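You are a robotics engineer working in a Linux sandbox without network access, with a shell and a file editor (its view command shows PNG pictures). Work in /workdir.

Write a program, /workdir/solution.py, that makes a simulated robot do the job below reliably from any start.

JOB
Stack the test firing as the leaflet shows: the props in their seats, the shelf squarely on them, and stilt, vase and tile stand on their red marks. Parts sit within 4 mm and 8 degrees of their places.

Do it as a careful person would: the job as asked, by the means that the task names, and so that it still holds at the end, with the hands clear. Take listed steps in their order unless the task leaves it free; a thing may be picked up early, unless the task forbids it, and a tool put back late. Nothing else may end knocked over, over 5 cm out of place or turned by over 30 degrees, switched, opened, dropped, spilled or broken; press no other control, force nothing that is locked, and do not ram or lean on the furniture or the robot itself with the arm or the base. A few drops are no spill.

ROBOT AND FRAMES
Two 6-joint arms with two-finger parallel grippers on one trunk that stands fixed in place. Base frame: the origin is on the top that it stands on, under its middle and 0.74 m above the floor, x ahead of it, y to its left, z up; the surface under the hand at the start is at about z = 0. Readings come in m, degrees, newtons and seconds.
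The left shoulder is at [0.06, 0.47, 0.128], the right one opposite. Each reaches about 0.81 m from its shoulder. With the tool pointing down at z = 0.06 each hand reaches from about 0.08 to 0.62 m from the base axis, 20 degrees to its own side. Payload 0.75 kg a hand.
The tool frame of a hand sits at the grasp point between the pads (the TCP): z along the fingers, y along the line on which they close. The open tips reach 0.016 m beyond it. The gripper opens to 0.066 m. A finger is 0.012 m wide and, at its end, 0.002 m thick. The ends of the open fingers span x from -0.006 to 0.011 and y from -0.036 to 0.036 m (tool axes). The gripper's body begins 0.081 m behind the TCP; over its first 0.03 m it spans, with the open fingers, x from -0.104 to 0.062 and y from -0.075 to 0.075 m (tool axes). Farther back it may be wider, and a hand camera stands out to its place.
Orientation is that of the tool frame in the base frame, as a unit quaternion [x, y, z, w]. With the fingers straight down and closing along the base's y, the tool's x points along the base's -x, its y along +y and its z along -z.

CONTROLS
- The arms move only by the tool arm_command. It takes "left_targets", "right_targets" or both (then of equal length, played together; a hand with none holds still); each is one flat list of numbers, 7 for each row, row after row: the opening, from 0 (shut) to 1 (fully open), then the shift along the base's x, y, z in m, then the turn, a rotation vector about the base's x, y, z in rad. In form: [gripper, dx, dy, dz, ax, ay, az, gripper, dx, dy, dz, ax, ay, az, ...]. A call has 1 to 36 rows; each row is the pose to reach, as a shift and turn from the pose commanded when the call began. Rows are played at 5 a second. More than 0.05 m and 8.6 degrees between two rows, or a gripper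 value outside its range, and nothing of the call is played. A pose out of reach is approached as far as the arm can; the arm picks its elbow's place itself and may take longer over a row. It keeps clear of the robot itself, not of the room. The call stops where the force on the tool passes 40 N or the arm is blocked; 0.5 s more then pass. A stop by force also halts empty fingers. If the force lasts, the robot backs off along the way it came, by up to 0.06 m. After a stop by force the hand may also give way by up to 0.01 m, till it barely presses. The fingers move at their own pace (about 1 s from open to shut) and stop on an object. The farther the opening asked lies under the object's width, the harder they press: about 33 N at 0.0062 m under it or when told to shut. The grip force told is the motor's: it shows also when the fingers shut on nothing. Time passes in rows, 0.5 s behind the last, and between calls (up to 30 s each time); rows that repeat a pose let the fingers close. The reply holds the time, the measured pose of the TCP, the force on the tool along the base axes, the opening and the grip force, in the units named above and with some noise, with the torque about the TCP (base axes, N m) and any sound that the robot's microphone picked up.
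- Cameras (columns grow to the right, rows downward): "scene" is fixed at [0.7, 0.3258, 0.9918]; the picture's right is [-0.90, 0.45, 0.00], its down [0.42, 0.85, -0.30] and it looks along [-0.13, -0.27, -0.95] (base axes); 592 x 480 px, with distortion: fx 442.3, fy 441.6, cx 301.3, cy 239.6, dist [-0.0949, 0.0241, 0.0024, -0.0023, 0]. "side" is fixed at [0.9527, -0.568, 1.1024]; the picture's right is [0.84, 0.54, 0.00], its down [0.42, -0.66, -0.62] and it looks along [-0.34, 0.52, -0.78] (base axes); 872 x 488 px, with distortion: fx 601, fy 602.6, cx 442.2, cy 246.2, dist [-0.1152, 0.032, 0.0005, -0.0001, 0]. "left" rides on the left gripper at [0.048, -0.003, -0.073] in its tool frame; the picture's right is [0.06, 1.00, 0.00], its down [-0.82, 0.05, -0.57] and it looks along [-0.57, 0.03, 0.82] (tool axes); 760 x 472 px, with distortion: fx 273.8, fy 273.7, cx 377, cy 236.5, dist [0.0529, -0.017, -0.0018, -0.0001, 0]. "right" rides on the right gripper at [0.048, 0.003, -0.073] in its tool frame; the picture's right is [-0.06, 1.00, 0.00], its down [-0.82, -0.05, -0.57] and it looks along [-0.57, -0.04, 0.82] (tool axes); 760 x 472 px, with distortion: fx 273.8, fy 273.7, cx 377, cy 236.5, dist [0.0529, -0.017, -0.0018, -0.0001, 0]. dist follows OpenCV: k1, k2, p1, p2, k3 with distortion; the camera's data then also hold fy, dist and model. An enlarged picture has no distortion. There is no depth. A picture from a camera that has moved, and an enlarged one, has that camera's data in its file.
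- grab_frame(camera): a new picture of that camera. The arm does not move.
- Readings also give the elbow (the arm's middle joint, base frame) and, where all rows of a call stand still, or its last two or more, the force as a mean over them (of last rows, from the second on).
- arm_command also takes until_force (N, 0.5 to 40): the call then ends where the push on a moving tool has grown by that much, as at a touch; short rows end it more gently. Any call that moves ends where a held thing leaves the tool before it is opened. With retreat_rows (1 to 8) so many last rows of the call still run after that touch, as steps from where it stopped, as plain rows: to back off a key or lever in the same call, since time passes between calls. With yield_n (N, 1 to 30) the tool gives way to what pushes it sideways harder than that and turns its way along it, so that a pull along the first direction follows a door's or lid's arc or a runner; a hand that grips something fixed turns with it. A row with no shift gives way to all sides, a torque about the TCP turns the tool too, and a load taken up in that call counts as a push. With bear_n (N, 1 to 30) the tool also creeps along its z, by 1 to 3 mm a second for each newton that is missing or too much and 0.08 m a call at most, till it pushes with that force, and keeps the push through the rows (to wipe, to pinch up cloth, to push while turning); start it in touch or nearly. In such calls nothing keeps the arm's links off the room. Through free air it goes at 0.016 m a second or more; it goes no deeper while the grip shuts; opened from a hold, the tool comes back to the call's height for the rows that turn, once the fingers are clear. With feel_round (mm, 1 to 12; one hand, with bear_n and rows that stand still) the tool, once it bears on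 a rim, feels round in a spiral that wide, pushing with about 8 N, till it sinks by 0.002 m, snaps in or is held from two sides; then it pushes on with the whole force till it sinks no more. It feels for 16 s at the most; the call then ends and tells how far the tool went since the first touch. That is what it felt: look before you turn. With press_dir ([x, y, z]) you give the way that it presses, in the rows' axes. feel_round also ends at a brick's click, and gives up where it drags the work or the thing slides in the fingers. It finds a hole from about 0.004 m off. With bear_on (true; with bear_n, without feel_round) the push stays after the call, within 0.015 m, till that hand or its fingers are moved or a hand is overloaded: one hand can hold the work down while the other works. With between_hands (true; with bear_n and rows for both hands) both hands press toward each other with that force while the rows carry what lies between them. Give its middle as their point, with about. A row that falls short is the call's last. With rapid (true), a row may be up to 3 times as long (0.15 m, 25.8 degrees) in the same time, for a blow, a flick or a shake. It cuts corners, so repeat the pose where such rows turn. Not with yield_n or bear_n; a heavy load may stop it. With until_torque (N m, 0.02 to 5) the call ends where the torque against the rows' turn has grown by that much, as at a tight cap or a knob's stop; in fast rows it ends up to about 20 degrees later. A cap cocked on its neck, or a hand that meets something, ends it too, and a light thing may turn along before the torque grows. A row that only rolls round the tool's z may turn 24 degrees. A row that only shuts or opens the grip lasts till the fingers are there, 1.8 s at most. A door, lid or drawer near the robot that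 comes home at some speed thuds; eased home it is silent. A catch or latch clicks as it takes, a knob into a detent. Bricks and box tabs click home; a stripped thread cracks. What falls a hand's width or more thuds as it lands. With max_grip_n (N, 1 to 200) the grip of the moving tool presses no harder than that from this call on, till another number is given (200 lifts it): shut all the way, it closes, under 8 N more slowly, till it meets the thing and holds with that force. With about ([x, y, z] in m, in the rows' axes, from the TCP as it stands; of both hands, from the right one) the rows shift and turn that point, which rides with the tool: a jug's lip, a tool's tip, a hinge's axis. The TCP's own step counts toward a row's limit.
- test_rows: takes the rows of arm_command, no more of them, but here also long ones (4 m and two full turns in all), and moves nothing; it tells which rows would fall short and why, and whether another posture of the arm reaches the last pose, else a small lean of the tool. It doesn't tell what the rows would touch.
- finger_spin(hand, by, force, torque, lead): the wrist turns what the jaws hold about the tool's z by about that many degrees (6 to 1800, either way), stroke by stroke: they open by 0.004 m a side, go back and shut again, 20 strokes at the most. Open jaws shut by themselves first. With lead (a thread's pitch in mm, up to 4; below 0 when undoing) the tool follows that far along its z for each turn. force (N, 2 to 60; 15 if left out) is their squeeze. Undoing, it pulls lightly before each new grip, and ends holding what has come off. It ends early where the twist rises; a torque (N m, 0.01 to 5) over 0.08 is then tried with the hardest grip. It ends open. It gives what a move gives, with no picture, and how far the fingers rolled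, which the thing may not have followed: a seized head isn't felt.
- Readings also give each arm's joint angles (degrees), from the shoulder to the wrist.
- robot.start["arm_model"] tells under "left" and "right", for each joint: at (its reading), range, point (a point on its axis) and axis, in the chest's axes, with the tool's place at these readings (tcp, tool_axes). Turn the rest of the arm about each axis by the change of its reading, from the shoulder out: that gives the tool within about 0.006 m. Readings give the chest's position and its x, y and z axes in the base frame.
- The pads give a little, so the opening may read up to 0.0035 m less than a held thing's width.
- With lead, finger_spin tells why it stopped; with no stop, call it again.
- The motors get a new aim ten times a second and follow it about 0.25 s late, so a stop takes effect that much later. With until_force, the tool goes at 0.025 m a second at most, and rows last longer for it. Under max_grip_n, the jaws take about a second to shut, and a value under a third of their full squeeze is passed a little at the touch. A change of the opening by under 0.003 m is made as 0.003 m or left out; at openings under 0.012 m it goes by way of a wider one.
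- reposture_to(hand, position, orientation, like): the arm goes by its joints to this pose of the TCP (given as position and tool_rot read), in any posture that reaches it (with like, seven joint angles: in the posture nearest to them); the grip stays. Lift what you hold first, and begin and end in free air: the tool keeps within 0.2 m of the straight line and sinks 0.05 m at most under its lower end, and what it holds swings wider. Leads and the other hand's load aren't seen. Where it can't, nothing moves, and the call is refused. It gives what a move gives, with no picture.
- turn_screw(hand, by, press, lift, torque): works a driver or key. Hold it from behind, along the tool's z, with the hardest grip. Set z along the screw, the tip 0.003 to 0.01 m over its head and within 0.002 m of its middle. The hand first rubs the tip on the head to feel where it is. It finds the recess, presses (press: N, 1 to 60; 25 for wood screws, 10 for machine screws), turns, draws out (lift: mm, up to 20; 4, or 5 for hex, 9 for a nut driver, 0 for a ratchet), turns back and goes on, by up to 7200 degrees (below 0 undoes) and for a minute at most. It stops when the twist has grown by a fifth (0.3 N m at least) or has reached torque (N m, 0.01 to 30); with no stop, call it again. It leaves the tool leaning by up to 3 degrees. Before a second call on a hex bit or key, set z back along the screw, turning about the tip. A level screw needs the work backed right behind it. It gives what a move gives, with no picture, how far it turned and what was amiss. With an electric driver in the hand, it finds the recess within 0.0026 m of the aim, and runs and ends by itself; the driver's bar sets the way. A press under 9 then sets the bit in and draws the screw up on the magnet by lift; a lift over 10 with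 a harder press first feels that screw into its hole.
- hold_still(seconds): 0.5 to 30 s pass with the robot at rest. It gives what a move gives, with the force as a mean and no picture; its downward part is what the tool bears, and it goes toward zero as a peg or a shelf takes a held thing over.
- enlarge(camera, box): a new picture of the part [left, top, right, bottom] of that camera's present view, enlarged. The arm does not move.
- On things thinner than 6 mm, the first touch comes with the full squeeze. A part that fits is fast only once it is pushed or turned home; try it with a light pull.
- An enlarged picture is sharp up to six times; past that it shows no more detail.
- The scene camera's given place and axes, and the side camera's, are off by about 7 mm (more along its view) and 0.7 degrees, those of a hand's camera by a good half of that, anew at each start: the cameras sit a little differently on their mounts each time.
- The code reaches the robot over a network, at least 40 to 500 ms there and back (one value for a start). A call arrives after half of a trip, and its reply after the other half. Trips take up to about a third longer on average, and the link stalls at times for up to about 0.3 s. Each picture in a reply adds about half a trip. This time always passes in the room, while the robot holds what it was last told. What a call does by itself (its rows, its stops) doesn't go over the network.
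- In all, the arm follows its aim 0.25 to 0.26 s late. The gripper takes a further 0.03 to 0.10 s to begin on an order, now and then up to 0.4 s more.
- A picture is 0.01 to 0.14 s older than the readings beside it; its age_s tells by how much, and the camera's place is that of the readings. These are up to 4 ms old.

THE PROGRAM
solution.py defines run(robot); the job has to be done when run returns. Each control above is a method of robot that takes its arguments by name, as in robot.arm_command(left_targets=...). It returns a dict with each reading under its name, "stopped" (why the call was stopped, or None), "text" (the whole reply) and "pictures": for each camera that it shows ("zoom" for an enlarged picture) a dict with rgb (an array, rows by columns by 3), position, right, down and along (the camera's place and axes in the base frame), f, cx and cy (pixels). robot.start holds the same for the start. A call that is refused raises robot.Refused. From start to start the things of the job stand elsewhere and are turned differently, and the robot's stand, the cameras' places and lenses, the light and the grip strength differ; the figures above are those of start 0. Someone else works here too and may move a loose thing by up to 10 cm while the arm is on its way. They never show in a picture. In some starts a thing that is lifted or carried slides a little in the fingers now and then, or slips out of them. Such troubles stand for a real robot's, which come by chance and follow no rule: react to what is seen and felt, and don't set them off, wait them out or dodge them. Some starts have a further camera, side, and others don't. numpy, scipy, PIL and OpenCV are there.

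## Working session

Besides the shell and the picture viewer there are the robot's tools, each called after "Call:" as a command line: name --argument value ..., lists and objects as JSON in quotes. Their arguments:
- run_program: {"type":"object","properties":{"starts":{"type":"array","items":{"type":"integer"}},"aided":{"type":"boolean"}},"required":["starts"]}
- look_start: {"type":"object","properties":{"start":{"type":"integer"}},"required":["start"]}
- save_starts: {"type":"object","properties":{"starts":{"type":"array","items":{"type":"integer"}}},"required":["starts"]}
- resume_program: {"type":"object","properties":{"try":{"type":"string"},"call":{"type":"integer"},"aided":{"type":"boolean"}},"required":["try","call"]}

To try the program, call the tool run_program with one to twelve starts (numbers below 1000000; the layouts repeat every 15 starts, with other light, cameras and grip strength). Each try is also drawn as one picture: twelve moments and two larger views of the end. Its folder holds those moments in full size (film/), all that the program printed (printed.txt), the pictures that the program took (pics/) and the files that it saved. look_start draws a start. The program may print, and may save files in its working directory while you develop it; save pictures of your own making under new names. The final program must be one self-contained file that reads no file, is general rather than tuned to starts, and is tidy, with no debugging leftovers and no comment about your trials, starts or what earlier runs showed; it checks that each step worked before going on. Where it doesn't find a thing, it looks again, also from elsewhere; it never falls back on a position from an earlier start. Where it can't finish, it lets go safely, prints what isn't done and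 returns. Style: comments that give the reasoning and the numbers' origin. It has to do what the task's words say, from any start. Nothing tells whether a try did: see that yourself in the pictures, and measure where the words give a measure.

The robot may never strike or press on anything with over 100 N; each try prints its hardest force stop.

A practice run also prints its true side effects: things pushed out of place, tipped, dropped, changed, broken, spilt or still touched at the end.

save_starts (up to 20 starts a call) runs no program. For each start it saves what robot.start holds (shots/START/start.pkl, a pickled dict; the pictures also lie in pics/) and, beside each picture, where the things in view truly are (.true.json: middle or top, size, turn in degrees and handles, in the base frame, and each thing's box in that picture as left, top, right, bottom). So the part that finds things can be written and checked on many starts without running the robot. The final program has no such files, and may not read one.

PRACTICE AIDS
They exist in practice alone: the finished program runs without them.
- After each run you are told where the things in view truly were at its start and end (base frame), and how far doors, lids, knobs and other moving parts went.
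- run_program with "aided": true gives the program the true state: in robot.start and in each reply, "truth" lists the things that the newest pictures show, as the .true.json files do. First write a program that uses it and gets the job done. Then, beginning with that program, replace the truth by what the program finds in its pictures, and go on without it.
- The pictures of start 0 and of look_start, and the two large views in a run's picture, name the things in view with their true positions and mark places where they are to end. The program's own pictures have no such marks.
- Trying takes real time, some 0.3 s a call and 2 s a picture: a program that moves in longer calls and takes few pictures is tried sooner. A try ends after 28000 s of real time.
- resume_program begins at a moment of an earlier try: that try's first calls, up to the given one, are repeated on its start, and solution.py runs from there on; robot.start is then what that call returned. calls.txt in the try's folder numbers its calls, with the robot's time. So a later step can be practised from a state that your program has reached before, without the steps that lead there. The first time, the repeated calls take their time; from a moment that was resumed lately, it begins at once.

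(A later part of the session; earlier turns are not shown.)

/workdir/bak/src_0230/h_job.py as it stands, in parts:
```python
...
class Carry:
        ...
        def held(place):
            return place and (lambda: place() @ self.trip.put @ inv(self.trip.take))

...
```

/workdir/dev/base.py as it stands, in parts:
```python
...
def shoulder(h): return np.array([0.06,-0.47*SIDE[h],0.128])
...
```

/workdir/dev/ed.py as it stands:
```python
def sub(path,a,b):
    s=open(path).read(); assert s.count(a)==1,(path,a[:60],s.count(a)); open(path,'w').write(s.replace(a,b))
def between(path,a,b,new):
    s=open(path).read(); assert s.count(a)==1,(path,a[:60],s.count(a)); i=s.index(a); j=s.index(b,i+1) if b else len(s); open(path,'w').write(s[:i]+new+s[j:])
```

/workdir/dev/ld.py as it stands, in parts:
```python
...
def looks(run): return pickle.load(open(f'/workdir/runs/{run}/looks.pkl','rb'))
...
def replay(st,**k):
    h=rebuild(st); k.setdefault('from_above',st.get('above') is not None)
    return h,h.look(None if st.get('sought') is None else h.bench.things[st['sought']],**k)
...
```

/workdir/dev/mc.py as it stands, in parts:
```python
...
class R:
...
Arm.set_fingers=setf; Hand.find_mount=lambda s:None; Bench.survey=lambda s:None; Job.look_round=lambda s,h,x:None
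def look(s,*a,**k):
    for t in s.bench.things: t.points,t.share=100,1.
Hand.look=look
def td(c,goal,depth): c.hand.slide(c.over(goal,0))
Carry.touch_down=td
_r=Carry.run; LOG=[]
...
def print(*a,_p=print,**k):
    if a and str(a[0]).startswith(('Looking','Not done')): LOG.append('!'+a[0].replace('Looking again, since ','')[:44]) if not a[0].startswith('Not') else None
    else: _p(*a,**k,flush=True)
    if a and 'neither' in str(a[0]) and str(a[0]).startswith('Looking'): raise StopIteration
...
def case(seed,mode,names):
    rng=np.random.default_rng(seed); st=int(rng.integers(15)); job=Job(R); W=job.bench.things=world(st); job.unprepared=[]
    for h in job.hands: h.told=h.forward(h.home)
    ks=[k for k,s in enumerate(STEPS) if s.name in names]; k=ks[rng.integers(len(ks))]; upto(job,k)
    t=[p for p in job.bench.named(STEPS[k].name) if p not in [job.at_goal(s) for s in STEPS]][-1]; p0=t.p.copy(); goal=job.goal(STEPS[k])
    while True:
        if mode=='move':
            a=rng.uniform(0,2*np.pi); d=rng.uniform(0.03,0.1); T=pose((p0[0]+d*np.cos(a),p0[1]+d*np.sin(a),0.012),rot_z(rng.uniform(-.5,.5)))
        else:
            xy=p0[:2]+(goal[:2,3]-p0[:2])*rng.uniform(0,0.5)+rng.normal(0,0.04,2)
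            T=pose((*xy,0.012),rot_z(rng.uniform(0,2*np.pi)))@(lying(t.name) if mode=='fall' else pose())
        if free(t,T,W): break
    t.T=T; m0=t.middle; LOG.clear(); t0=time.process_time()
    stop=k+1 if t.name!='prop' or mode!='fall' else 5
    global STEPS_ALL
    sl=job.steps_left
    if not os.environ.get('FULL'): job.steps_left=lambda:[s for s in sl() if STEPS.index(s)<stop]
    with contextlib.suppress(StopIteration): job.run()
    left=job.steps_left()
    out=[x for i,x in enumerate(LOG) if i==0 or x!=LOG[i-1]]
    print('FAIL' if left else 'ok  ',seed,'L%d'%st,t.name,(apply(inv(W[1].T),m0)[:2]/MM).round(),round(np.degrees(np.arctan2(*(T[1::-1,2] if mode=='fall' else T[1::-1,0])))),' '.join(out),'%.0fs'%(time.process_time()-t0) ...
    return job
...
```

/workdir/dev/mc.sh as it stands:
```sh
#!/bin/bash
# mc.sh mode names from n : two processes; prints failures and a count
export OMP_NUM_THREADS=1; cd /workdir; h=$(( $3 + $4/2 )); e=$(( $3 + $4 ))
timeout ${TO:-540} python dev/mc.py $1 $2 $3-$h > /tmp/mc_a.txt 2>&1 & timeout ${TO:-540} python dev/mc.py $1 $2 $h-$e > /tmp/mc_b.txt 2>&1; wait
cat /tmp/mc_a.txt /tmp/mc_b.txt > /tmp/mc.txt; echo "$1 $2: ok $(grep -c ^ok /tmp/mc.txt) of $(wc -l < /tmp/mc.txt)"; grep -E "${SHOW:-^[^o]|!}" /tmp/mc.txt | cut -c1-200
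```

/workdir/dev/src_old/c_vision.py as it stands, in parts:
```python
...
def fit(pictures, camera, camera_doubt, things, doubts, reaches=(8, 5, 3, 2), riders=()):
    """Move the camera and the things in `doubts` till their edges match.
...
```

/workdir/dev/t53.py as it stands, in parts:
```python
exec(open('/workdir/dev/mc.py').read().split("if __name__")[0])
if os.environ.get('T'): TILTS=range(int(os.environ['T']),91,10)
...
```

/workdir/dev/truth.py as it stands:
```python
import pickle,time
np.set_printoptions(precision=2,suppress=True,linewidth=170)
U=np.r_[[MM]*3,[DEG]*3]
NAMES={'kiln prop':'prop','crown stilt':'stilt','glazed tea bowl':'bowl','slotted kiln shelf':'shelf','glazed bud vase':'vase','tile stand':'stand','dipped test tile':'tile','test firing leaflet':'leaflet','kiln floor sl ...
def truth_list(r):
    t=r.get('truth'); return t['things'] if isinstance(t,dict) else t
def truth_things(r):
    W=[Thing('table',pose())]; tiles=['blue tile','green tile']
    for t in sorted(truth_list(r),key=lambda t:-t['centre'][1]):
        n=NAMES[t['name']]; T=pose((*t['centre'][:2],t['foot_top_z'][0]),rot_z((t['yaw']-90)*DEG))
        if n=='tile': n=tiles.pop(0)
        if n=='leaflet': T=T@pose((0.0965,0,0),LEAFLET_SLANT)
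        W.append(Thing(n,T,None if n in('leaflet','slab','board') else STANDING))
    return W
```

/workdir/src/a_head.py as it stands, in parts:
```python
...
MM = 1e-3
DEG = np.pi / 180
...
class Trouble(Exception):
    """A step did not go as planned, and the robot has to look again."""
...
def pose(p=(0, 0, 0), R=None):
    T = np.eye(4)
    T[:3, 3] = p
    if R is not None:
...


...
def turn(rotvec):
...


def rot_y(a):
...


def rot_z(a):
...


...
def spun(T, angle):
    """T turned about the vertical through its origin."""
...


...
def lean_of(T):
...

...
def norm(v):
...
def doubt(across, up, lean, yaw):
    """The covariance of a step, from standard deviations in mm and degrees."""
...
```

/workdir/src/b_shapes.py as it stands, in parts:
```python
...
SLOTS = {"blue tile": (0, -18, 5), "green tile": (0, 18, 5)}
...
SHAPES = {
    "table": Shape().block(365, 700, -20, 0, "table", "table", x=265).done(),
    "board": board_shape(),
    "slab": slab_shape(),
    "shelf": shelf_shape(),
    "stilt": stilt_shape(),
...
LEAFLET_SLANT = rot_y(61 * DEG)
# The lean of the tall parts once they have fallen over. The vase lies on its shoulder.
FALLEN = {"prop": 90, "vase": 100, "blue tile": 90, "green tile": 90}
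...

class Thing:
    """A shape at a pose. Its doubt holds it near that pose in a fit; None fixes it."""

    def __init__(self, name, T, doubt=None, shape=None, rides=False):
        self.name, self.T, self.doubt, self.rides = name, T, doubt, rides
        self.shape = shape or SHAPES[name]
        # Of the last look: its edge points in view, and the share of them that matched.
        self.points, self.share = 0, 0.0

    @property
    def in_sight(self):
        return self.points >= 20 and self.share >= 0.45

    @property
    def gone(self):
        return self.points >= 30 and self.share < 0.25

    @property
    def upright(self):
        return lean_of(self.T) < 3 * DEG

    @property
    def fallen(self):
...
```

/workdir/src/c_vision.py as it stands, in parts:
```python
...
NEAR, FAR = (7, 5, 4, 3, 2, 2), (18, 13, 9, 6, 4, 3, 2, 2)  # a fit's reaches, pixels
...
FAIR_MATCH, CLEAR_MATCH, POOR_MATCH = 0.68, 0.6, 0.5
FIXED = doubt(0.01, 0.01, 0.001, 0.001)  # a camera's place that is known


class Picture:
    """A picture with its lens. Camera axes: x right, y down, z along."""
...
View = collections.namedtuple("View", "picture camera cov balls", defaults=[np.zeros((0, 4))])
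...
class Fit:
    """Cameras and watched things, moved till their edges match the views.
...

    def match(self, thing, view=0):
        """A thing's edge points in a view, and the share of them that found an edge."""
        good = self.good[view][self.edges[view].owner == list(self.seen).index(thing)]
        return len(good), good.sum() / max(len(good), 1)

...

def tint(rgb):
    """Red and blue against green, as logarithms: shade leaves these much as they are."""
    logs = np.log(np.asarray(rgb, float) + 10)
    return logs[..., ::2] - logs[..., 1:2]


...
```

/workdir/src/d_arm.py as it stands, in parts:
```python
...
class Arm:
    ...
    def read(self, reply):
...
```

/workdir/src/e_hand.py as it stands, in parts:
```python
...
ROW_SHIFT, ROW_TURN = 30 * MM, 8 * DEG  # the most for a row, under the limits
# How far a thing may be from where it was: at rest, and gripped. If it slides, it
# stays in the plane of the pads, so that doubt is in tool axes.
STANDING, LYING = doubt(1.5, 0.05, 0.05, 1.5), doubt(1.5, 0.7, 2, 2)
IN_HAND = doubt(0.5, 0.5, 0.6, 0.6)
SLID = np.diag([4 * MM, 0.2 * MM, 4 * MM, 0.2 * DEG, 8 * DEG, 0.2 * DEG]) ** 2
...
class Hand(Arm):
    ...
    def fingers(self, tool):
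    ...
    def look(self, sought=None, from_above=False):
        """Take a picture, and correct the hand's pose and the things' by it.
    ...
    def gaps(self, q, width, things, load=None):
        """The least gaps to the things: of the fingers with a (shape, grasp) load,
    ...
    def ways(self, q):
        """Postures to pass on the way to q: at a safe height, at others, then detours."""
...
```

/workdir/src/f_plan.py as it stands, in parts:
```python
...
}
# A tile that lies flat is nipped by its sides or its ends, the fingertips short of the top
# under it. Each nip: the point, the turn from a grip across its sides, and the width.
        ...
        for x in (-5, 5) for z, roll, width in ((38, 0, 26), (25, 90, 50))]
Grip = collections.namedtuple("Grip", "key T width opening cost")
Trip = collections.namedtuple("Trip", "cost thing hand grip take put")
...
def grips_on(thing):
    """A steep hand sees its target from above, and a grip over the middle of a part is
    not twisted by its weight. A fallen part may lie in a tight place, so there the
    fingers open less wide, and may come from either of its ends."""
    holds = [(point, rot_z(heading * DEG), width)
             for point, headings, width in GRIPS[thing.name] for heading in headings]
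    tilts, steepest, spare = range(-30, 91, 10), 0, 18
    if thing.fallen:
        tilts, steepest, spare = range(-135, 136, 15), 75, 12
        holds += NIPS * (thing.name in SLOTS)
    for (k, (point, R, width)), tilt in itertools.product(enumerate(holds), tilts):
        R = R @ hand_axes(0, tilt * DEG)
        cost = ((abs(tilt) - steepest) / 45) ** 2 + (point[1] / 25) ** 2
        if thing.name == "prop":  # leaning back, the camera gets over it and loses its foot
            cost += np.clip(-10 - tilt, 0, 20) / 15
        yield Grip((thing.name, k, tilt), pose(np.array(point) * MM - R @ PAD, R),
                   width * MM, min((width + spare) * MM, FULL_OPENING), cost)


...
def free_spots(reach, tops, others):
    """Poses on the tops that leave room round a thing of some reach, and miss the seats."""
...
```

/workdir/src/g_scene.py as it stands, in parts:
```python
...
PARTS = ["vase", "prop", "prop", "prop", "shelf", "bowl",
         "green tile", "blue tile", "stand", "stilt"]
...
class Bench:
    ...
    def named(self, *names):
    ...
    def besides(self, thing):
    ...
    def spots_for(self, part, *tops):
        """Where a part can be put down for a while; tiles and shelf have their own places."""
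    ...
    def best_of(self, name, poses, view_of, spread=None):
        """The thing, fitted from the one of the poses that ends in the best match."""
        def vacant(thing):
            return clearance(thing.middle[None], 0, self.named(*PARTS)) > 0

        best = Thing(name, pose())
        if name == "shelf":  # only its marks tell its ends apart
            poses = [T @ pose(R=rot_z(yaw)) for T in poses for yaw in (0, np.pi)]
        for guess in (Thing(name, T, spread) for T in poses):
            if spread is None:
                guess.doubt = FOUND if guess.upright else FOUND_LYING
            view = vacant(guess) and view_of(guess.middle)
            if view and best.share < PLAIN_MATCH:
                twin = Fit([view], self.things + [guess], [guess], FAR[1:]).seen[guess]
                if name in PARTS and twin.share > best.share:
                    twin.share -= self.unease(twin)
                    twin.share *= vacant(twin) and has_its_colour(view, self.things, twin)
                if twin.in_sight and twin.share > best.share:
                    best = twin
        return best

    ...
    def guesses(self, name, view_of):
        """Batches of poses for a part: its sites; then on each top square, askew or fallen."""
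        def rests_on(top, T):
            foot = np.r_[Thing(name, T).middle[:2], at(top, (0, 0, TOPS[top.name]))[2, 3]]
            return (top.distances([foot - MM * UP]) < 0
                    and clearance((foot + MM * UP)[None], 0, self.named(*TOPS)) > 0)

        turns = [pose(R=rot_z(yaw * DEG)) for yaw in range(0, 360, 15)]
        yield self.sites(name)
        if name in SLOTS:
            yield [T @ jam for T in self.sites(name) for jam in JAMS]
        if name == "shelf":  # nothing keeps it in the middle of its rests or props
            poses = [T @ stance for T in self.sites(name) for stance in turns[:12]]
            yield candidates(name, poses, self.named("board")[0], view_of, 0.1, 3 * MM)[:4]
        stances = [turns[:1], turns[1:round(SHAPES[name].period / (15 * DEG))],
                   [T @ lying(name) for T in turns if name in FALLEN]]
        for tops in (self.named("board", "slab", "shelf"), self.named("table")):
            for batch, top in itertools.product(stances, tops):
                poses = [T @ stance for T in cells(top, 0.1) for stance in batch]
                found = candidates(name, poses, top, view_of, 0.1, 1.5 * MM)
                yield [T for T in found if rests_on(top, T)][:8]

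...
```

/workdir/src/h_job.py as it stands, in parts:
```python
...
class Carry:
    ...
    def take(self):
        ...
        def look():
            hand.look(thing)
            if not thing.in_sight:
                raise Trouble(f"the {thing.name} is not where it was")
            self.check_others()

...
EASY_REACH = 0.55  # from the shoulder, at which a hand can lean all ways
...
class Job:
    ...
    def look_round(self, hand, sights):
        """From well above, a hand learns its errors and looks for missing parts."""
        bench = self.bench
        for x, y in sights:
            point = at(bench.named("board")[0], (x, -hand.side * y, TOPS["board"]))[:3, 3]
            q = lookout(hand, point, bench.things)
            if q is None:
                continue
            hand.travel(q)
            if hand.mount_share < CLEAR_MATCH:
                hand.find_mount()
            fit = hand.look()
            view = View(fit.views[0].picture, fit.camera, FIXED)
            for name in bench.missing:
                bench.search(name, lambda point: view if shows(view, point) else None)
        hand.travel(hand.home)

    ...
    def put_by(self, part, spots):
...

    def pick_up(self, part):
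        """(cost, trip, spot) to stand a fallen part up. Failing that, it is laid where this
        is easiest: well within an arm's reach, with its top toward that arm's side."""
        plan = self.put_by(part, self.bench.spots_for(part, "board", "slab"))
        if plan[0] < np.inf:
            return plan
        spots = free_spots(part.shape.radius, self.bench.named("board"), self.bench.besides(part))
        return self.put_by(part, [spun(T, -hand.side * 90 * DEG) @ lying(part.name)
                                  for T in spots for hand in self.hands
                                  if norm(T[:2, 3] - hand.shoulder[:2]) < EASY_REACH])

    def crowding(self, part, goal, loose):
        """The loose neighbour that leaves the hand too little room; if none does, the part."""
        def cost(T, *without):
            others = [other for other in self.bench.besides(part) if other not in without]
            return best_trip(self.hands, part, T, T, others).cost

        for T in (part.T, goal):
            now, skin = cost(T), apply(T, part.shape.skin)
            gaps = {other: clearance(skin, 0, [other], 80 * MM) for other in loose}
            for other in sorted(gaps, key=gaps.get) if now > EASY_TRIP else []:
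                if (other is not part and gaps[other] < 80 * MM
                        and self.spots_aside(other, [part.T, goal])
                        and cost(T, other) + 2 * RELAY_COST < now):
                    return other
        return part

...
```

View /workdir/runs/039_start67/film.png

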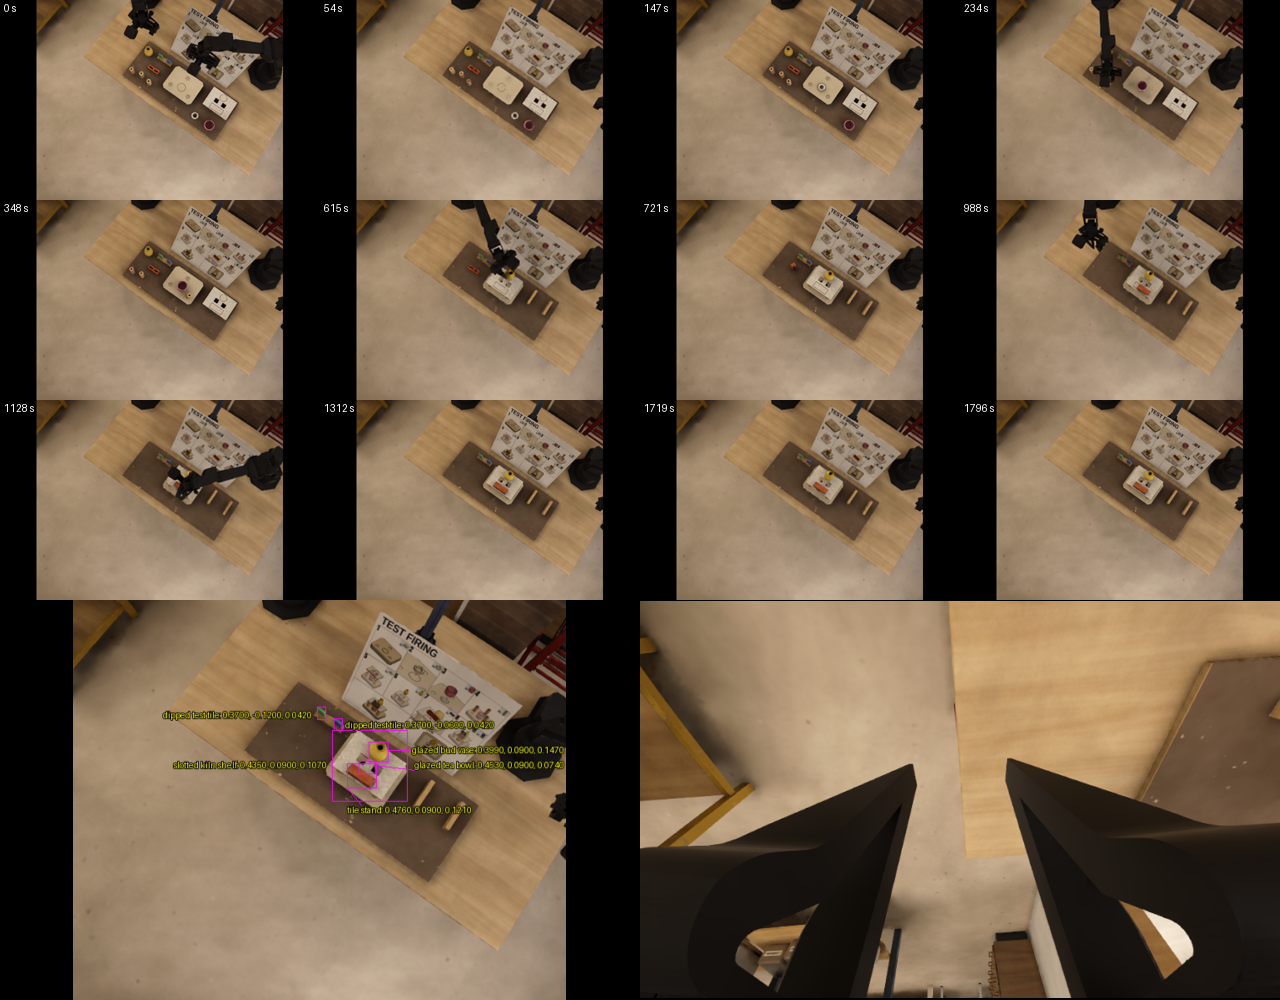

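```bash
cd /workdir; sed -n 242,300p runs/039_start67/trace.txt | cut -c1-200; cat dev/util.py | head -40; python - <<'E'
import pickle,cv2,numpy as np
S=pickle.load(open('/workdir/runs/039_start67/scenes.pkl','rb'))
ims=[]
for k in (9,10):
    s=S[k]; im=cv2.imdecode(s['pic']['rgb'],1); ims.append(cv2.resize(im[110:270,130:330],None,fx=3,fy=3,interpolation=cv2.INTER_CUBIC))
    print([(n,T.round(3)) for n,T in s['after'] if n=='stand'])
L=pickle.load(open('/workdir/runs/039_start67/looks.pkl','rb'))
cv2.imwrite('/workdir/v/a.png',np.hstack(ims))
E
```

```text
CARRY stand right cost 3.8 tilt 50 w 26 call 320 t 675
  fingers 44 -> 44.1 moved [-1.4   0.   -0.7   0.12  0.23 -0.23] F [ 2.4  0.4 -0.1]
  travel right [  23.71   22.35   97.69   56.88   54.45 -101.03] miss [-1.18  0.5  -2.33 -0.13  0.69 -0.19] w 44.1 F [-5.7 -3.   1.8]
  look#77 t687 r sh 0.92 corr [-1.09 -0.31 -0.71 -0.04  0.11  0.1 ] cpu 0.5 | stand 103 0.91    
  travel right [  23.59   27.65  100.05   62.17   50.99 -109.85] miss [-0.34 -0.81 -1.67 -0.06  0.09  0.02] w 44.1 F [-1.   0.2  2. ]
  look#78 t691 r sh 0.86 corr [-0.12 -0.67  0.14 -0.   -0.01  0.03] cpu 0.5 | stand 84 0.95    
  slide [  0.6  19.4 -13.3] miss [-0.2 -0.7 -0.7 -0.1  0.1  0. ] Fz 1.4
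  look#79 t694 r sh 0.83 corr [ 0.31 -0.49 -0.29 -0.04 -0.01  0.01] cpu 0.8 | stand 80 0.66    
  slide [-0.   9.7 -6.8] miss [ 1.7 -0.3  1.5  0.1 -0.4 -0. ] Fz 3.1
  slide [-1.7  0.3 -1.5] miss [ 0.1  0.9  0.6  0.2 -0.1 -0.2] Fz 1.9
  fingers 0 -> 25.2 moved [-1.3  -0.7  -0.8  -0.23  0.15  0.25] F [-1.2 -0.6  3.2]
  look#80 t701 r sh 0.83 corr [ 0.02  0.06  0.17  0.04 -0.01  0.07] cpu 0.4 | stand 58 0.78    
  slide [ 0.  0. 22.] miss [-1.3  0.3 -3.3 -0.   0.4  0.2] Fz -3.5
 PUT call 332
STOPPED time: 707.6
left_position: [0.3069, 0.5512, 0.2426]
left_tool_rot: [-0.003, 1.0, 0.004, 0.01]
left_wrist_force: [0.2, -0.2, 1.0]
left_moment: [0.0, 0.0, -0.01]
left_grip_width: 0.0418
left_grasp_force: 0.0
left_joint angles: [-18.2, -19.5, 0.0, 107.3, -0.1, 91.0, -17.9]
left_elbow: [0.0179, 0.456, 0
TROUBLE the right arm stopped: stopped in row 9 (right hand): the held thing left the tool; the commanded pose is now the measured one
  fingers 44 -> 44.1 moved [0.  0.  0.1 0.  0.  0. ] F [ 2.6  1.5 -1.9]
  slide [ -0.  -26.8  22.5] miss [ 1.6 -0.8  1.5 -0.1 -0.5 -0.1] Fz -0.7
  travel right [-17.74 -18.34 107.16   0.    91.18 -17.74] miss [-1.9   0.9   3.2  -0.11 -0.34 -0.11] w 44.1 F [ 0.4 -0.8  0.8]
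SURVEY#9 cpu 84 z29 missing [] new ['stand'] vase[-35.9  -0.3] prop[43.1 62. ] prop[ 42.9 -61.5] prop[-45.9   0.4] shelf[ 0.3 -0. ] bowl[18.4 -0.5] stilt[18.2  0.1]
CARRY stand right cost 0.8 tilt -60 w 26 call 368 t 720
  fingers 38 -> 38.0 moved [-0.5  -0.1  -0.8   0.   -0.   -0.23] F [ 3.3 -0.6  1.5]
  travel right [ 38.83  16.05  96.99  13.25  40.76 -31.55] miss [ 0.37 -0.71 -4.52 -0.2   0.28 -0.04] w 38.0 F [-4.6 -4.  -0.4]
  look#81 t778 r sh 0.89 corr [-1.16  0.4  -0.36  0.1  -0.08  0.02] cpu 0.5 | stand 137 0.61    
  travel right [ 38.62  17.18  99.44  15.14  36.74 -33.81] miss [ 0.98  0.92 -0.5  -0.11 -0.2   0.08] w 38.0 F [1.5 1.1 2.5]
  look#82 t782 r sh 0.87 corr [-0.27 -0.1  -0.24  0.01 -0.05 -0.  ] cpu 0.7 | stand 150 0.61    
  slide [  4.7   9.1 -19.1] miss [-0.3  0.5 -1.3 -0.1  0.   0.2] Fz 0.6
  look#83 t785 r sh 0.85 corr [-0.29  0.26  0.09  0.02  0.01  0.05] cpu 0.8 | stand 183 0.60    
  slide [ 3.6  4.3 -9.1] miss [-1.4 -0.2 -0.6 -0.2  0.2  0. ] Fz 0.5
  slide [1.4 0.2 0.6] miss [ 0.1  0.6  0.1  0.3 -0.1 -0.2] Fz -0.2
  fingers 0 -> 25.2 moved [ 0.5  -0.3   0.2  -0.04 -0.05  0.25] F [0.8 0.7 0.1]
  look#84 t792 r sh 0.79 corr [ 0.25 -0.33  0.03 -0.03 -0.01  0.  ] cpu 0.7 | stand 166 0.49    
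  slide [ 0.  0. 22.] miss [-1.1 -1.  -1.7 -0.4  0.2  0. ] Fz -3.7
 PUT call 380
  travel right [ 43.45  48.12  48.83  52.35  49.8  109.25] miss [ 0.61  0.07  1.83  0.44  0.12 -0.11] w 25.2 F [2.5 1.9 1.9]
  look#85 t807 r sh 0.67 1V corr [ 0.3  -0.   -0.06 -0.14 -0.24 -0.13] cpu 12.6 | stand 168 0.20    LOW stand:168:0.20
  slide [ -1.4   0.8 -16.9] miss [ 0.9 -0.8  0.3 -0.3 -0.4 -0.2] Fz 2.4
  look#86 t823 r sh 0.70 1V corr [ 0.05 -0.1  -0.13  0.07  0.12 -0.04] cpu 3.7 | stand 167 0.27    LOW stand:167:0.27
  slide [-0.9  0.6 -9.7] miss [ 1.6 -0.2  0.9  0.1 -0.2 -0.2] Fz 2.9
  look#87 t829 r sh 0.70 1V corr [ 0.48 -0.37  0.26  0.    0.01 -0.13] cpu 4.7 | stand 178 0.42    LOW stand:178:0.42
  slide [-1.6  0.6 16.3] miss [-0.2  0.2 -4.9 -0.1  0.1  0.1] Fz -4.8
  slide [ 0.1 -0.2 -3.1] miss [ 0.2 -0.2  0.5 -0.2  0.1  0. ] Fz -0.7
  look#88 t839 r sh 0.68 1V corr [-0.08 -0.14 -0.38 -0.01  0.01  0.03] cpu 4.1 | stand 167 0.22    LOW stand:167:0.22
  slide [-1.2  0.4 -9.7] miss [ 1.7 -0.2  3.5  0.  -0.2 -0.2] Fz 2.2
  press -2.3 Fz 2.5
  look#89 t847 r sh 0.72 1V corr [ 0.11 -0.06  0.12  0.03  0.03 -0.04] cpu 4.1 | stand 180 0.41    LOW stand:180:0.41
  fingers 38 -> 37.4 moved [-0.2   0.5  -1.3   0.22 -0.08  0.15] F [1.9 1.2 1.8]
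  slide [ -0.1 -30.3  17.6] miss [ 1.6 -0.2 -1.9 -0.1 -0.1 -0.2] Fz -0.6
  look#90 t856 r sh 0.78 corr [-0.07  0.53  0.24  0.01 -0.02  0.02] cpu 11.5 | stand 156 0.40    LOW stand:156:0.40
  travel right [-17.74 -18.34 107.16   0.    91.18 -17.74] miss [-1.6  -0.2   3.3   0.   -0.92 -0.34] w 37.4 F [ 5.2 -0.4  2.8]
SURVEY#10 cpu 85 z26 missing ['stand'] new [] vase[-35.8  -0.5] prop[43.1 62. ] prop[ 42.9 -61.5] prop[-45.9   0.4] shelf[0.3 0. ] bowl[18.4 -0.5] stilt[18.2  0.1]
import cv2, numpy as np, pickle
def sheet(ims,n,out,scale=1):
    H=max(i.shape[0] for i in ims);W=max(i.shape[1] for i in ims)
    ims=[cv2.copyMakeBorder(i,0,H-i.shape[0],0,W-i.shape[1],0) for i in ims]
    while len(ims)%n: ims.append(np.zeros_like(ims[0]))
    im=np.vstack([np.hstack(ims[i:i+n]) for i in range(0,len(ims),n)])
    if scale!=1: im=cv2.resize(im,None,fx=scale,fy=scale,interpolation=cv2.INTER_AREA)
    cv2.imwrite(out,im[...,::-1])
def gamma(im,g): return (255*(im/255.)**g).astype(np.uint8)
def plot(series,W=800,H=260,title='',ylim=None,pts=False):
    im=np.full((H,W,3),255,np.uint8); cols=[(200,0,0),(0,0,220),(0,150,0),(200,120,0),(150,0,150),(0,150,150),(0,0,0)]
    X=np.concatenate([np.ravel(s[0]) for s in series]);Y=np.concatenate([np.ravel(s[1]) for s in series])
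    x0,x1=X.min(),X.max(); y0,y1=ylim or (Y.min(),Y.max())
    f=lambda x,y:np.c_[45+(np.array(x)-x0)/(x1-x0+1e-12)*(W-55),H-20-(np.array(y)-y0)/(y1-y0+1e-12)*(H-40)].round().astype(np.int32)
    for y in np.linspace(y0,y1,5):
        a=f([x0,x1],[y,y]); cv2.line(im,tuple(a[0]),tuple(a[1]),(220,220,220)); cv2.putText(im,f'{y:.3g}',(0,a[0,1]),0,0.4,(0,0,0))
    for x in np.linspace(x0,x1,6):
        a=f([x],[y0]); cv2.putText(im,f'{x:.3g}',(a[0,0]-15,H-4),0,0.4,(0,0,0))
    for k,(x,y) in enumerate(series):
        P=f(x,y)
        if not pts: cv2.polylines(im,[P],False,cols[k%7],1,cv2.LINE_AA)
        for p in P: cv2.circle(im,tuple(p),2 if pts else 1,cols[k%7],-1)
    cv2.putText(im,title,(60,14),0,0.5,(0,0,0)); return im
[('stand', array([[ 0.869,  0.006, -0.496,  0.445],
       [-0.496,  0.012, -0.868, -0.104],
       [ 0.   ,  1.   ,  0.013,  0.048],
       [ 0.   ,  0.   ,  0.   ,  1.   ]]))]
[]
```

View /workdir/v/a.png

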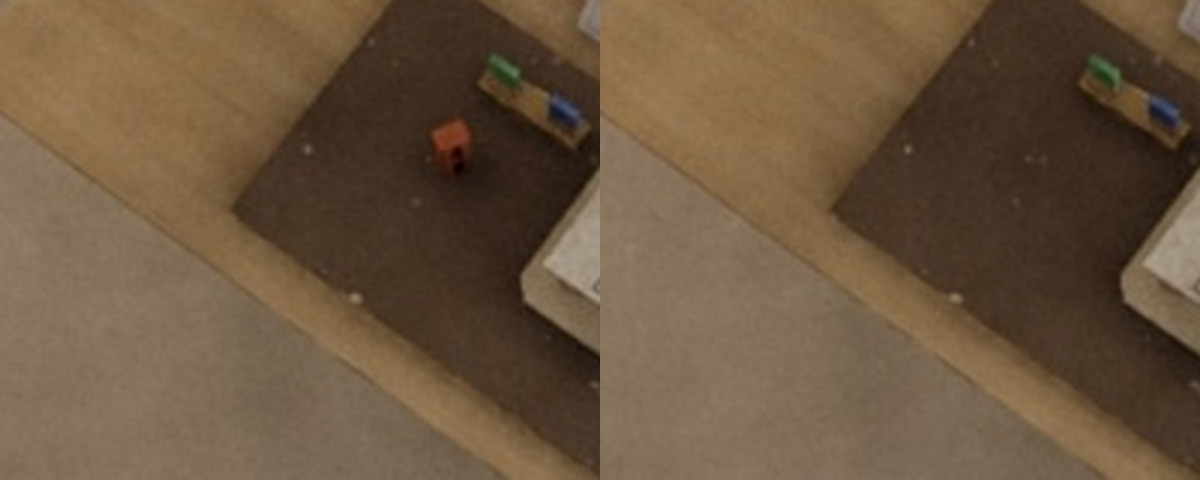

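```bash
cd /workdir; python3 - <<'E'
import sys; sys.path.insert(0,'dev')
from ed import *
between('src/b_shapes.py','# The lean of the tall parts once','class Thing:','''# The ways in which a part may lie once it has fallen over: its lean, and its turn about its
# own axis. From the first way a hand can stand it up. The vase lies on its shoulder.
FALLEN = {"prop": [(90, 0)], "vase": [(100, 0)], "bowl": [(90, 0), (180, 0)],
          "stand": [(90, 90), (90, 0), (180, 0)], **dict.fromkeys(SLOTS, [(90, 0), (90, 90)])}


def lying(name):
    """The poses of a part that lies with its middle over the origin."""
    shape = SHAPES[name]
    return [pose((*-(R @ shape.middle)[:2], -(shape.points @ R[2]).min()), R)
            for lean, spin in FALLEN.get(name, []) for R in [rot_y(lean * DEG) @ rot_z(spin * DEG)]]


''')
sub('src/c_vision.py','''    def match(self, thing, view=0):''','''    @property
    def view(self):
        """The first view, from where its camera was found to be."""
        return View(self.views[0].picture, self.camera, FIXED)

    def match(self, thing, view=0):''')
sub('src/c_vision.py','''def tint(rgb):''','''def other_way_round(view, things, thing):
    """The thing turned over in its place, if clearly more of its edges show that way.

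    A block has the same outline both ways, so the share of matched edges cannot tell.
    """
    over = pose(thing.shape.middle, rot_y(np.pi)) @ pose(-thing.shape.middle)
    this, other = (Fit([view], things + [guess], [guess], NEAR).seen[guess]
                   for T in (thing.T, thing.T @ over) for guess in [Thing(thing.name, T, LYING)])
    gain = other.points * (other.share - 0.5) - this.points * (this.share - 0.5)
    return other if other.in_sight and gain > 0.03 * this.points else None


def tint(rgb):''')
sub('src/c_vision.py','''FIXED = doubt(0.01, 0.01, 0.001, 0.001)  # a camera's place that is known
''','''FIXED = doubt(0.01, 0.01, 0.001, 0.001)  # a camera's place that is known
# How far a thing at rest may be from where it was last seen.
STANDING, LYING = doubt(1.5, 0.05, 0.05, 1.5), doubt(1.5, 0.7, 2, 2)
''')
sub('src/e_hand.py','''# How far a thing may be from where it was: at rest, and gripped. If it slides, it
# stays in the plane of the pads, so that doubt is in tool axes.
STANDING, LYING = doubt(1.5, 0.05, 0.05, 1.5), doubt(1.5, 0.7, 2, 2)
''','''# How far a gripped thing may be from where it was. If it slides, it stays in the
# plane of the pads, so that doubt is in tool axes.
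''')
sub('src/g_scene.py','''                if name in PARTS and twin.share > best.share:
''','''                if name in PARTS and twin.fallen and twin.in_sight:
                    twin = other_way_round(view, self.things, twin) or twin
                if name in PARTS and twin.share > best.share:
''')
sub('src/g_scene.py','''                   [T @ lying(name) for T in turns if name in FALLEN]]
''','''                   [T @ way for T in turns for way in lying(name)]]
''')
sub('src/h_job.py','''            fit = hand.look()
            view = View(fit.views[0].picture, fit.camera, FIXED)
''','''            view = hand.look().view
''')
sub('src/h_job.py','''            hand.look(thing)
            if not thing.in_sight:
''','''            view = hand.look(thing).view
            others = self.bench.besides(thing) + hand.fingers(hand.tool)
            turned = thing.fallen and other_way_round(view, others, thing)
            if turned:
                thing.T = turned.T
                raise Trouble(f"the {thing.name} lies the other way round")
            if not thing.in_sight:
''')
between('src/h_job.py','    def pick_up(self, part):','    def crowding(','''    def pick_up(self, part):
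        """(cost, trip, spot) to stand a fallen part up. Failing that, it is laid where this
        is easiest: well within an arm's reach, best with its top toward that arm's side."""
        plan = self.put_by(part, self.bench.spots_for(part, "board", "slab"))
        spots = free_spots(part.shape.radius, self.bench.named("board"), self.bench.besides(part))
        for way, yaw in itertools.product(lying(part.name)[:1], (90, 0, 180, -90)):
            if plan[0] == np.inf:
                plan = self.put_by(part, [spun(T, -hand.side * yaw * DEG) @ way
                                          for T in spots for hand in self.hands
                                          if norm(T[:2, 3] - hand.shoulder[:2]) < EASY_REACH])
        return plan

''')
between('src/f_plan.py','# A tile that lies flat is nipped','Grip = collections','''# More holds for fallen parts, with the fingertips short of the top under them: the point,
# the turn from a grip along the part's y, and the width. A flat tile is taken by its sides
# or its ends, and the stand by one end, on which it is then set to be turned further.
NIPS = {
    "stand": [((0, -20, 9), (90, 0, 0), 18), ((0, -20, 6), (0, 0, 90), 25.8)],
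    **dict.fromkeys(SLOTS, [((x, 0, z), (roll, 0, 0), width) for x in (-5, 5)
                            for z, roll, width in ((38, 0, 26), (25, 90, 50))]),
}
''')
sub('src/f_plan.py','''        holds += NIPS * (thing.name in SLOTS)
''','''        holds += [(point, turn(np.array(spin) * DEG), width)
                  for point, spin, width in NIPS.get(thing.name, [])]
''')
sub('dev/mc.py',"(lying(t.name) if mode=='fall' else pose())","(lying(t.name)[int(os.environ.get('WAY',0))] if mode=='fall' else pose())")
sub('dev/mc.py',"def look(s,*a,**k):\n    for t in s.bench.things: t.points,t.share=100,1.\n","def look(s,*a,**k):\n    for t in s.bench.things: t.points,t.share=100,1.\n    return R\nR.view=None; other_way_round=lambda *a:None\n")
E
cat dev/t54.py dev/emu.py dev/ld.py; export OMP_NUM_THREADS=1; (python dev/t54.py 039_start67:9 > /tmp/a.txt 2>&1 & python dev/t54.py 039_start67:10 > /tmp/b.txt 2>&1; wait); cat /tmp/a.txt /tmp/b.txt
```

```text
exec(open('/workdir/dev/ld.py').read()); exec(open('/workdir/dev/emu.py').read()); ims=[]
for a in sys.argv[1:]:
    run,k=a.split(':'); rec=pickle.load(open(f'/workdir/runs/{run}/scenes.pkl','rb'))[int(k)]
    b=Bench(Emu(rec)); b.camera=rec['camera']; b.things=[Thing(n,T.copy(),STANDING if n in PARTS else None) for n,T in rec['things']]
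    miss=b.missing; b.dropped=set(miss); adm=b.admit; sh={}
    def admit(p,l): sh[p.name]=p.share; return adm(p,l)
    b.admit=admit
    t0=time.process_time(); b.survey(); M=pose((0.435,0.09,0.012))@inv(b.named('slab')[0].T)
    for n in miss:
        for t in b.named(n):
            print(a,n,round(sh[n],2),apply(M,t.middle)*1000,round(lean_of(t.T)/DEG),[(x['centre'],x['tilt']) for x in rec['truth'] if NAMES[x['name']]==n.split()[-1]])
            v=b.close_view(t.middle); e=Edges(v,b.camera,b.things,[t]); e.search(b.camera,3); ims.append(overlay(e,b.camera,2)[280:680,400:800])
    print('missing',b.missing,'cpu %.0f'%(time.process_time()-t0))
if ims: sheet(ims,4,'/workdir/v/a.png')
# a robot that replays one recorded survey: enlarge is emulated from the recorded zooms
class Emu:
    start=_start
    def __init__(s,rec): s.set(rec); s.n=0
    def set(s,rec):
        s.pic=dec(rec['pic']) if rec['pic']['rgb'].ndim<3 else rec['pic']; s.zooms=[dec(z) for z in rec['zooms']]
    def grab_frame(s,camera): return {'pictures':{camera:s.pic}}
    def enlarge(s,camera,box):
        s.n+=1; P=Picture(s.pic); l,t,r,b=box; assert 0<=l<r<=592 and 0<=t<b<=480,box
        c=P.rays(np.array([[l,(t+b)/2],[r,(t+b)/2],[(l+r)/2,t],[(l+r)/2,b]],float))
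        f=592/(c[1,0]-c[0,0]); cx=-c[0,0]*f; cy=-c[2,1]*f; H=int((c[3,1]-c[2,1])*f)
        u,v=np.meshgrid(np.arange(592),np.arange(H)); R=np.dstack([(u-cx)/f,(v-cy)/f,np.ones_like(u)])
        im=cv2.remap(s.pic['rgb'],P.pixels(R).astype(np.float32),None,cv2.INTER_CUBIC,borderMode=cv2.BORDER_REPLICATE)
        for z in s.zooms:
            px=(R[...,:2]*z['f']+(z['cx'],z['cy'])).astype(np.float32); ok=((px>1)&(px<np.array(z['rgb'].shape[1::-1])-2)).all(-1)
            im[ok]=cv2.remap(z['rgb'],px,None,cv2.INTER_CUBIC)[ok]
        return {'pictures':{'zoom':dict(rgb=im,f=f,cx=cx,cy=cy,**{k:s.pic[k] for k in('position','right','down','along')})}}
def compare(b,truth,ref):
    "errors of the loose things against the truth, in the frame of the true slab"
    M=ref@inv(b.named('slab')[0].T); out=[]
    for t in b.watched:
        if t.name in('board','slab'): continue
        T=M@t.T; ts=[x for x in truth if NAMES[x['name']]==t.name.split()[-1]]
        if not ts: continue
        if t.name=='leaflet':
            x=ts[0]; T0=pose((*x['centre'][:2],x['foot_top_z'][0]),rot_z((x['yaw']-90)*DEG))@pose((0.0965,0,0),LEAFLET_SLANT)
            out.append(f"leaf {(step_between(T0,T)/U)[[0,1,5]].round(1)}"); continue
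        m=apply(T,t.shape.middle); x=min(ts,key=lambda x:norm(m-x['centre'])); d=norm(m-x['centre'])/MM
        y=wrap(yaw_of(T)-(x['yaw']-90)*DEG,t.shape.period or 1e-9)/DEG
        if d>1.5 or abs(y)>2.5: out.append(f"{t.name} {d:.1f}mm {y:.0f}deg")
    return ' | '.join(out)
import sys,pickle,time,json,glob,os
sys.path.insert(0,'/workdir/dev')
from util import *
for f in sorted(glob.glob('/workdir/src/*.py')): exec(compile(open(f).read(),f,'exec'))
np.set_printoptions(precision=2,suppress=True,linewidth=170)
U=np.r_[[MM]*3,[DEG]*3]
def true_world(dy=0):
    P=[('table',(.455,.09,0)),('board',(.455,.09,0)),('slab',(.435,.09,.012)),('shelf',(.4,.325,.042)),('prop',(.54,-.205,.012)),('prop',(.528,-.143,.012)),('prop',(.54,-.081,.012)),('stilt',(.54,.25,.012)),('bowl',(.54,.345,.012)),('vase',(.385,-.2,.012)),('stand',(.457,-.11,.012)),('blue tile',(.37,-.06,.017)),('green tile',(.37,-.12,.017))]
    return [Thing(n,pose(np.add(p,(0,dy,0))) if n!='table' else pose()) for n,p in P]
def overlay(view,camera,scale=1):
    im=cv2.resize(view.picture.rgb,None,fx=scale,fy=scale,interpolation=cv2.INTER_CUBIC)
    _,px,n=view.place(camera); m=view.misses(camera) if hasattr(view,'found') else np.zeros(len(px))
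    w=getattr(view,'weight',np.ones(len(px)))
    for p,mm,ww,nn in zip(px,m,w,n):
        c=(0,255,0) if abs(mm)<1.3 and ww>0.1 else ((255,0,0) if ww>0.1 else (0,120,255))
        q=((p+0.5)*scale-0.5)
        cv2.circle(im,tuple((q*16).astype(int)),14,c,-1,cv2.LINE_AA,4)
    return im
def tool_of(r,h): return pose(r[h+'_position'],Rotation.from_quat(r[h+'_tool_rot']).as_matrix())
def log(run): return {e['name']:e for e in pickle.load(open(f'/workdir/runs/{run}/log.pkl','rb'))}
exec(open('/workdir/dev/truth.py').read())
_start=pickle.load(open('/workdir/shots/3/start.pkl','rb'))
def looks(run): return pickle.load(open(f'/workdir/runs/{run}/looks.pkl','rb'))
def dec(p): return {**p,'rgb':cv2.imdecode(p['rgb'],1)[...,::-1].copy()}
def pic_of(st): return dec(st['pic'])
def rebuild(st):
    class R:
        start=_start
        def grab_frame(camera): return {'pictures':{camera:pic_of(st)}}
        def enlarge(camera,box): return {'pictures':{'zoom':dec(st['above'])}}
    b=Bench(R); b.things=[Thing(n,T.copy(),d if d is None or d.ndim==2 else np.diag(d**2),None,r) for n,T,d,r in st['things']]; b.camera=st.get('scam'); b.whole=Picture(_start['pictures']['scene'])
    h=Hand(R,st['hand'],b); h.error,h.error_cov,h.told,h.width,h.mount,h.grasp=st['error'].copy(),st['cov'].copy(),h.forward(st['q']),st['width'],st['mount'],st['grasp']
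    h.gripped=st.get('gripped',h.grasp); h.grip_share=st.get('gs',0.85)
    h.held=next((t for t in b.things if t.rides),None)
    return h
def replay(st,**k):
    h=rebuild(st); k.setdefault('from_above',st.get('above') is not None)
    return h,h.look(None if st.get('sought') is None else h.bench.things[st['sought']],**k)
def drawn(h,f,k=0,sc=2):
    v=f.views[k]; v.picture.rgb=gamma(v.picture.rgb,0.75)
    e=Edges(v,f.cameras[k],list(f.seen.values()),[f.seen[t] for t in h.bench.watched]); e.search(f.cameras[k],3)
    return overlay(e,f.cameras[k],sc)
Traceback (most recent call last):
  File "/workdir/dev/t54.py", line 11, in <module>
    print(a,n,round(sh[n],2),apply(M,t.middle)*1000,round(lean_of(t.T)/DEG),[(x['centre'],x['tilt']) for x in rec['truth'] if NAMES[x['name']]==n.split()[-1]])
                                                                                                              ~~~^^^^^^^^^
TypeError: 'NoneType' object is not iterable
missing [] cpu 24
```

```bash
cd /workdir; export OMP_NUM_THREADS=1; sed -i "s/for x in rec\['truth'\] if/for x in rec['truth'] or [] if/; s/round(lean_of(t.T)\/DEG),\[/round(lean_of(t.T)\/DEG),t.T[:3,2],[/; s/    for n in miss:/    for n in miss or os.environ.get('N','').split(','):/; s/round(sh\[n\],2)/round(sh.get(n,0),2)/" dev/t54.py; (python dev/t54.py 039_start67:9 > /tmp/a.txt 2>&1 & N=stand python dev/t54.py 039_start67:10 > /tmp/b.txt 2>&1; wait); cat /tmp/a.txt /tmp/b.txt
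cat > dev/t57.py <<'E'
exec(open('/workdir/dev/ld.py').read())
run=sys.argv[1]; L=looks(run)
for k in map(int,sys.argv[2:]):
    h,fit=replay(L[k]); t=h.bench.things[L[k]['sought']]; others=h.bench.besides(t)+h.fingers(h.tool); v=fit.view
    over = pose(t.shape.middle, rot_y(np.pi)) @ pose(-t.shape.middle)
    r=[Fit([v],others+[g],[g],NEAR).seen[g] for T in (t.T,t.T@over) for g in [Thing(t.name,T,LYING)]]
    print(k,t.name,round(lean_of(t.T)/DEG),[(x.points,round(x.share,2)) for x in r],bool(other_way_round(v,others,t)))
E
python dev/t57.py 039_start67 81 82 83 84 90
```

```text
039_start67:9 stand 0.93 [ 448.36 -115.03   49.15] 91 [ 0.5   0.87 -0.02] []
missing [] cpu 18
039_start67:10 stand 1.0 [475.08 110.18 120.87] 177 [-0.05  0.01 -1.  ] []
missing [] cpu 25Traceback (most recent call last):
  File "/workdir/dev/t57.py", line 4, in <module>
    h,fit=replay(L[k]); t=h.bench.things[L[k]['sought']]; others=h.bench.besides(t)+h.fingers(h.tool); v=fit.view
                          ~~~~~~~~~~~~~~^^^^^^^^^^^^^^^^
TypeError: list indices must be integers or slices, not NoneType
```

```bash
cd /workdir; for w in 0 1 2; do WAY=$w SHOW=. TO=180 dev/mc.sh fall stand 0 8; done
```

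```text
fall stand: ok 7 of 8
ok   0 L12 stand [  30. -169.] -67 standR-60w26:1 2s
ok   1 L7 stand [  24. -157.] 112 standR-105w26:1 standR-60w26:1 41s
ok   2 L12 stand [ -12. -268.] -144 standR-60w26:1 2s
ok   3 L12 stand [  21. -199.] 34 standR90w26:0 standR-60w26:1 34s
ok   4 L10 stand [  73. -123.] -141 standR-60w26:1 2s
ok   5 L10 stand [  -1. -102.] 19 standR-45w18:1 standR-60w26:1 34s
FAIL 6 L6 stand [ -97. -171.] -117 standR-60w26:2 !the right arm finds no clear way. standR60w26:2 !the right arm finds no clear way. standR-60w26:2 !the right arm finds no clear way. standR60w26:2 !t
ok   7 L14 stand [  -1. -146.] 108 standR-105w26:0 standR-60w26:1 35s
fall stand: ok 6 of 7
ok   0 L12 stand [  30. -169.] -67 standR90w18:1 standR-60w26:1 61s
ok   1 L7 stand [  24. -157.] 112 standR135w18:6 standR-60w26:1 46s
ok   2 L12 stand [ -12. -268.] -144 standR-60w18:1 standR-60w26:1 38s
FAIL 4 L10 stand [ -20. -156.] -46 !neither hand can move the stand as needed. 2s
ok   5 L10 stand [ -17. -193.] 18 standR75w18:1 standR-60w26:1 54s
ok   6 L6 stand [  17. -158.] -62 standR90w18:2 standR-60w26:1 59s
ok   7 L14 stand [  -1. -146.] 108 standR-60w18:3 standR-60w26:1 37s
fall stand: ok 2 of 5
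ok   0 L12 stand [  30. -169.] -67 standR-135w26:5 standR-90w26:0 standR-60w26:1 108s
FAIL 4 L10 stand [ -20. -156.] -46 !neither hand can move the stand as needed. 3s
ok   5 L10 stand [ -17. -193.] 18 standR-120w26:4 standR-60w26:2 !the right arm finds no clear way. standR-60w26:2 !the right arm finds no clear way. standR-60w26:2 108s
FAIL 6 L6 stand [  17. -158.] -62 !neither hand can move the stand as needed. 3s
FAIL 7 L14 stand [  -1. -146.] 108 !neither hand can move the stand as needed. 4s
```

```bash
cd /workdir; export OMP_NUM_THREADS=1; sed -i 's/t=h.bench.things\[L\[k\]\[.sought.\]\]/t=h.bench.named(os.environ["N"])[0]/' dev/t57.py; N=stand python dev/t57.py 039_start67 81 82 83 84 90
cat > /tmp/d.py <<'E'
import sys; sys.argv=['x']
exec(open('/workdir/dev/mc.py').read())
_t=Hand.travel
def tr(h,q):
    try: _t(h,q)
    except Trouble:
        things=[t for t in h.bench.things if t is not h.held]; load=h.held and (h.held.shape,h.grasp)
        print('held',h.held and h.held.name,'from',h.q/DEG,'to',q/DEG,h.gaps(h.q,h.width,things,load)/MM,h.gaps(q,h.width,things,load)/MM)
        for w in list(h.ways(q))[:3]:
            P=[h.q,*w,q]; print([ (np.min([h.gaps(r,h.width,things,load) for r in np.linspace(a,b,20)],0)/MM).round(0) for a,b in zip(P,P[1:])], [ [t.name for t in things if min(h.gaps(r,h.width,[t],load).min() for r in np.linspace(a,b,20))<0] for a,b in zip(P,P[1:])])
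        raise SystemExit
Hand.travel=tr
case(6,'fall',['stand'])
E
WAY=0 python /tmp/d.py
```

```text
81 stand 90 [(137, np.float64(0.61)), (84, np.float64(1.0))] True
82 stand 90 [(150, np.float64(0.6)), (91, np.float64(1.0))] True
83 stand 91 [(182, np.float64(0.59)), (110, np.float64(0.97))] True
84 stand 90 [(166, np.float64(0.47)), (83, np.float64(0.96))] True
90 stand 0 [(153, np.float64(0.35)), (94, np.float64(0.54))] True
held stand from [ 49.81  11.25 104.74  11.22  35.16 -20.48] to [ 40.31  43.33  57.67  59.83  49.8  101.5 ] [ 2.41 30.  ] [22. 30.]
[array([ 1., 30.]), array([-17.,  30.]), array([22., 30.])] [[], ['shelf', 'vase'], []]
[array([ 1., 30.]), array([-18.,  30.]), array([22., 30.])] [[], ['shelf', 'vase'], []]
[array([ 1., 30.]), array([-12.,  30.]), array([22., 30.])] [[], ['shelf', 'vase'], []]
```

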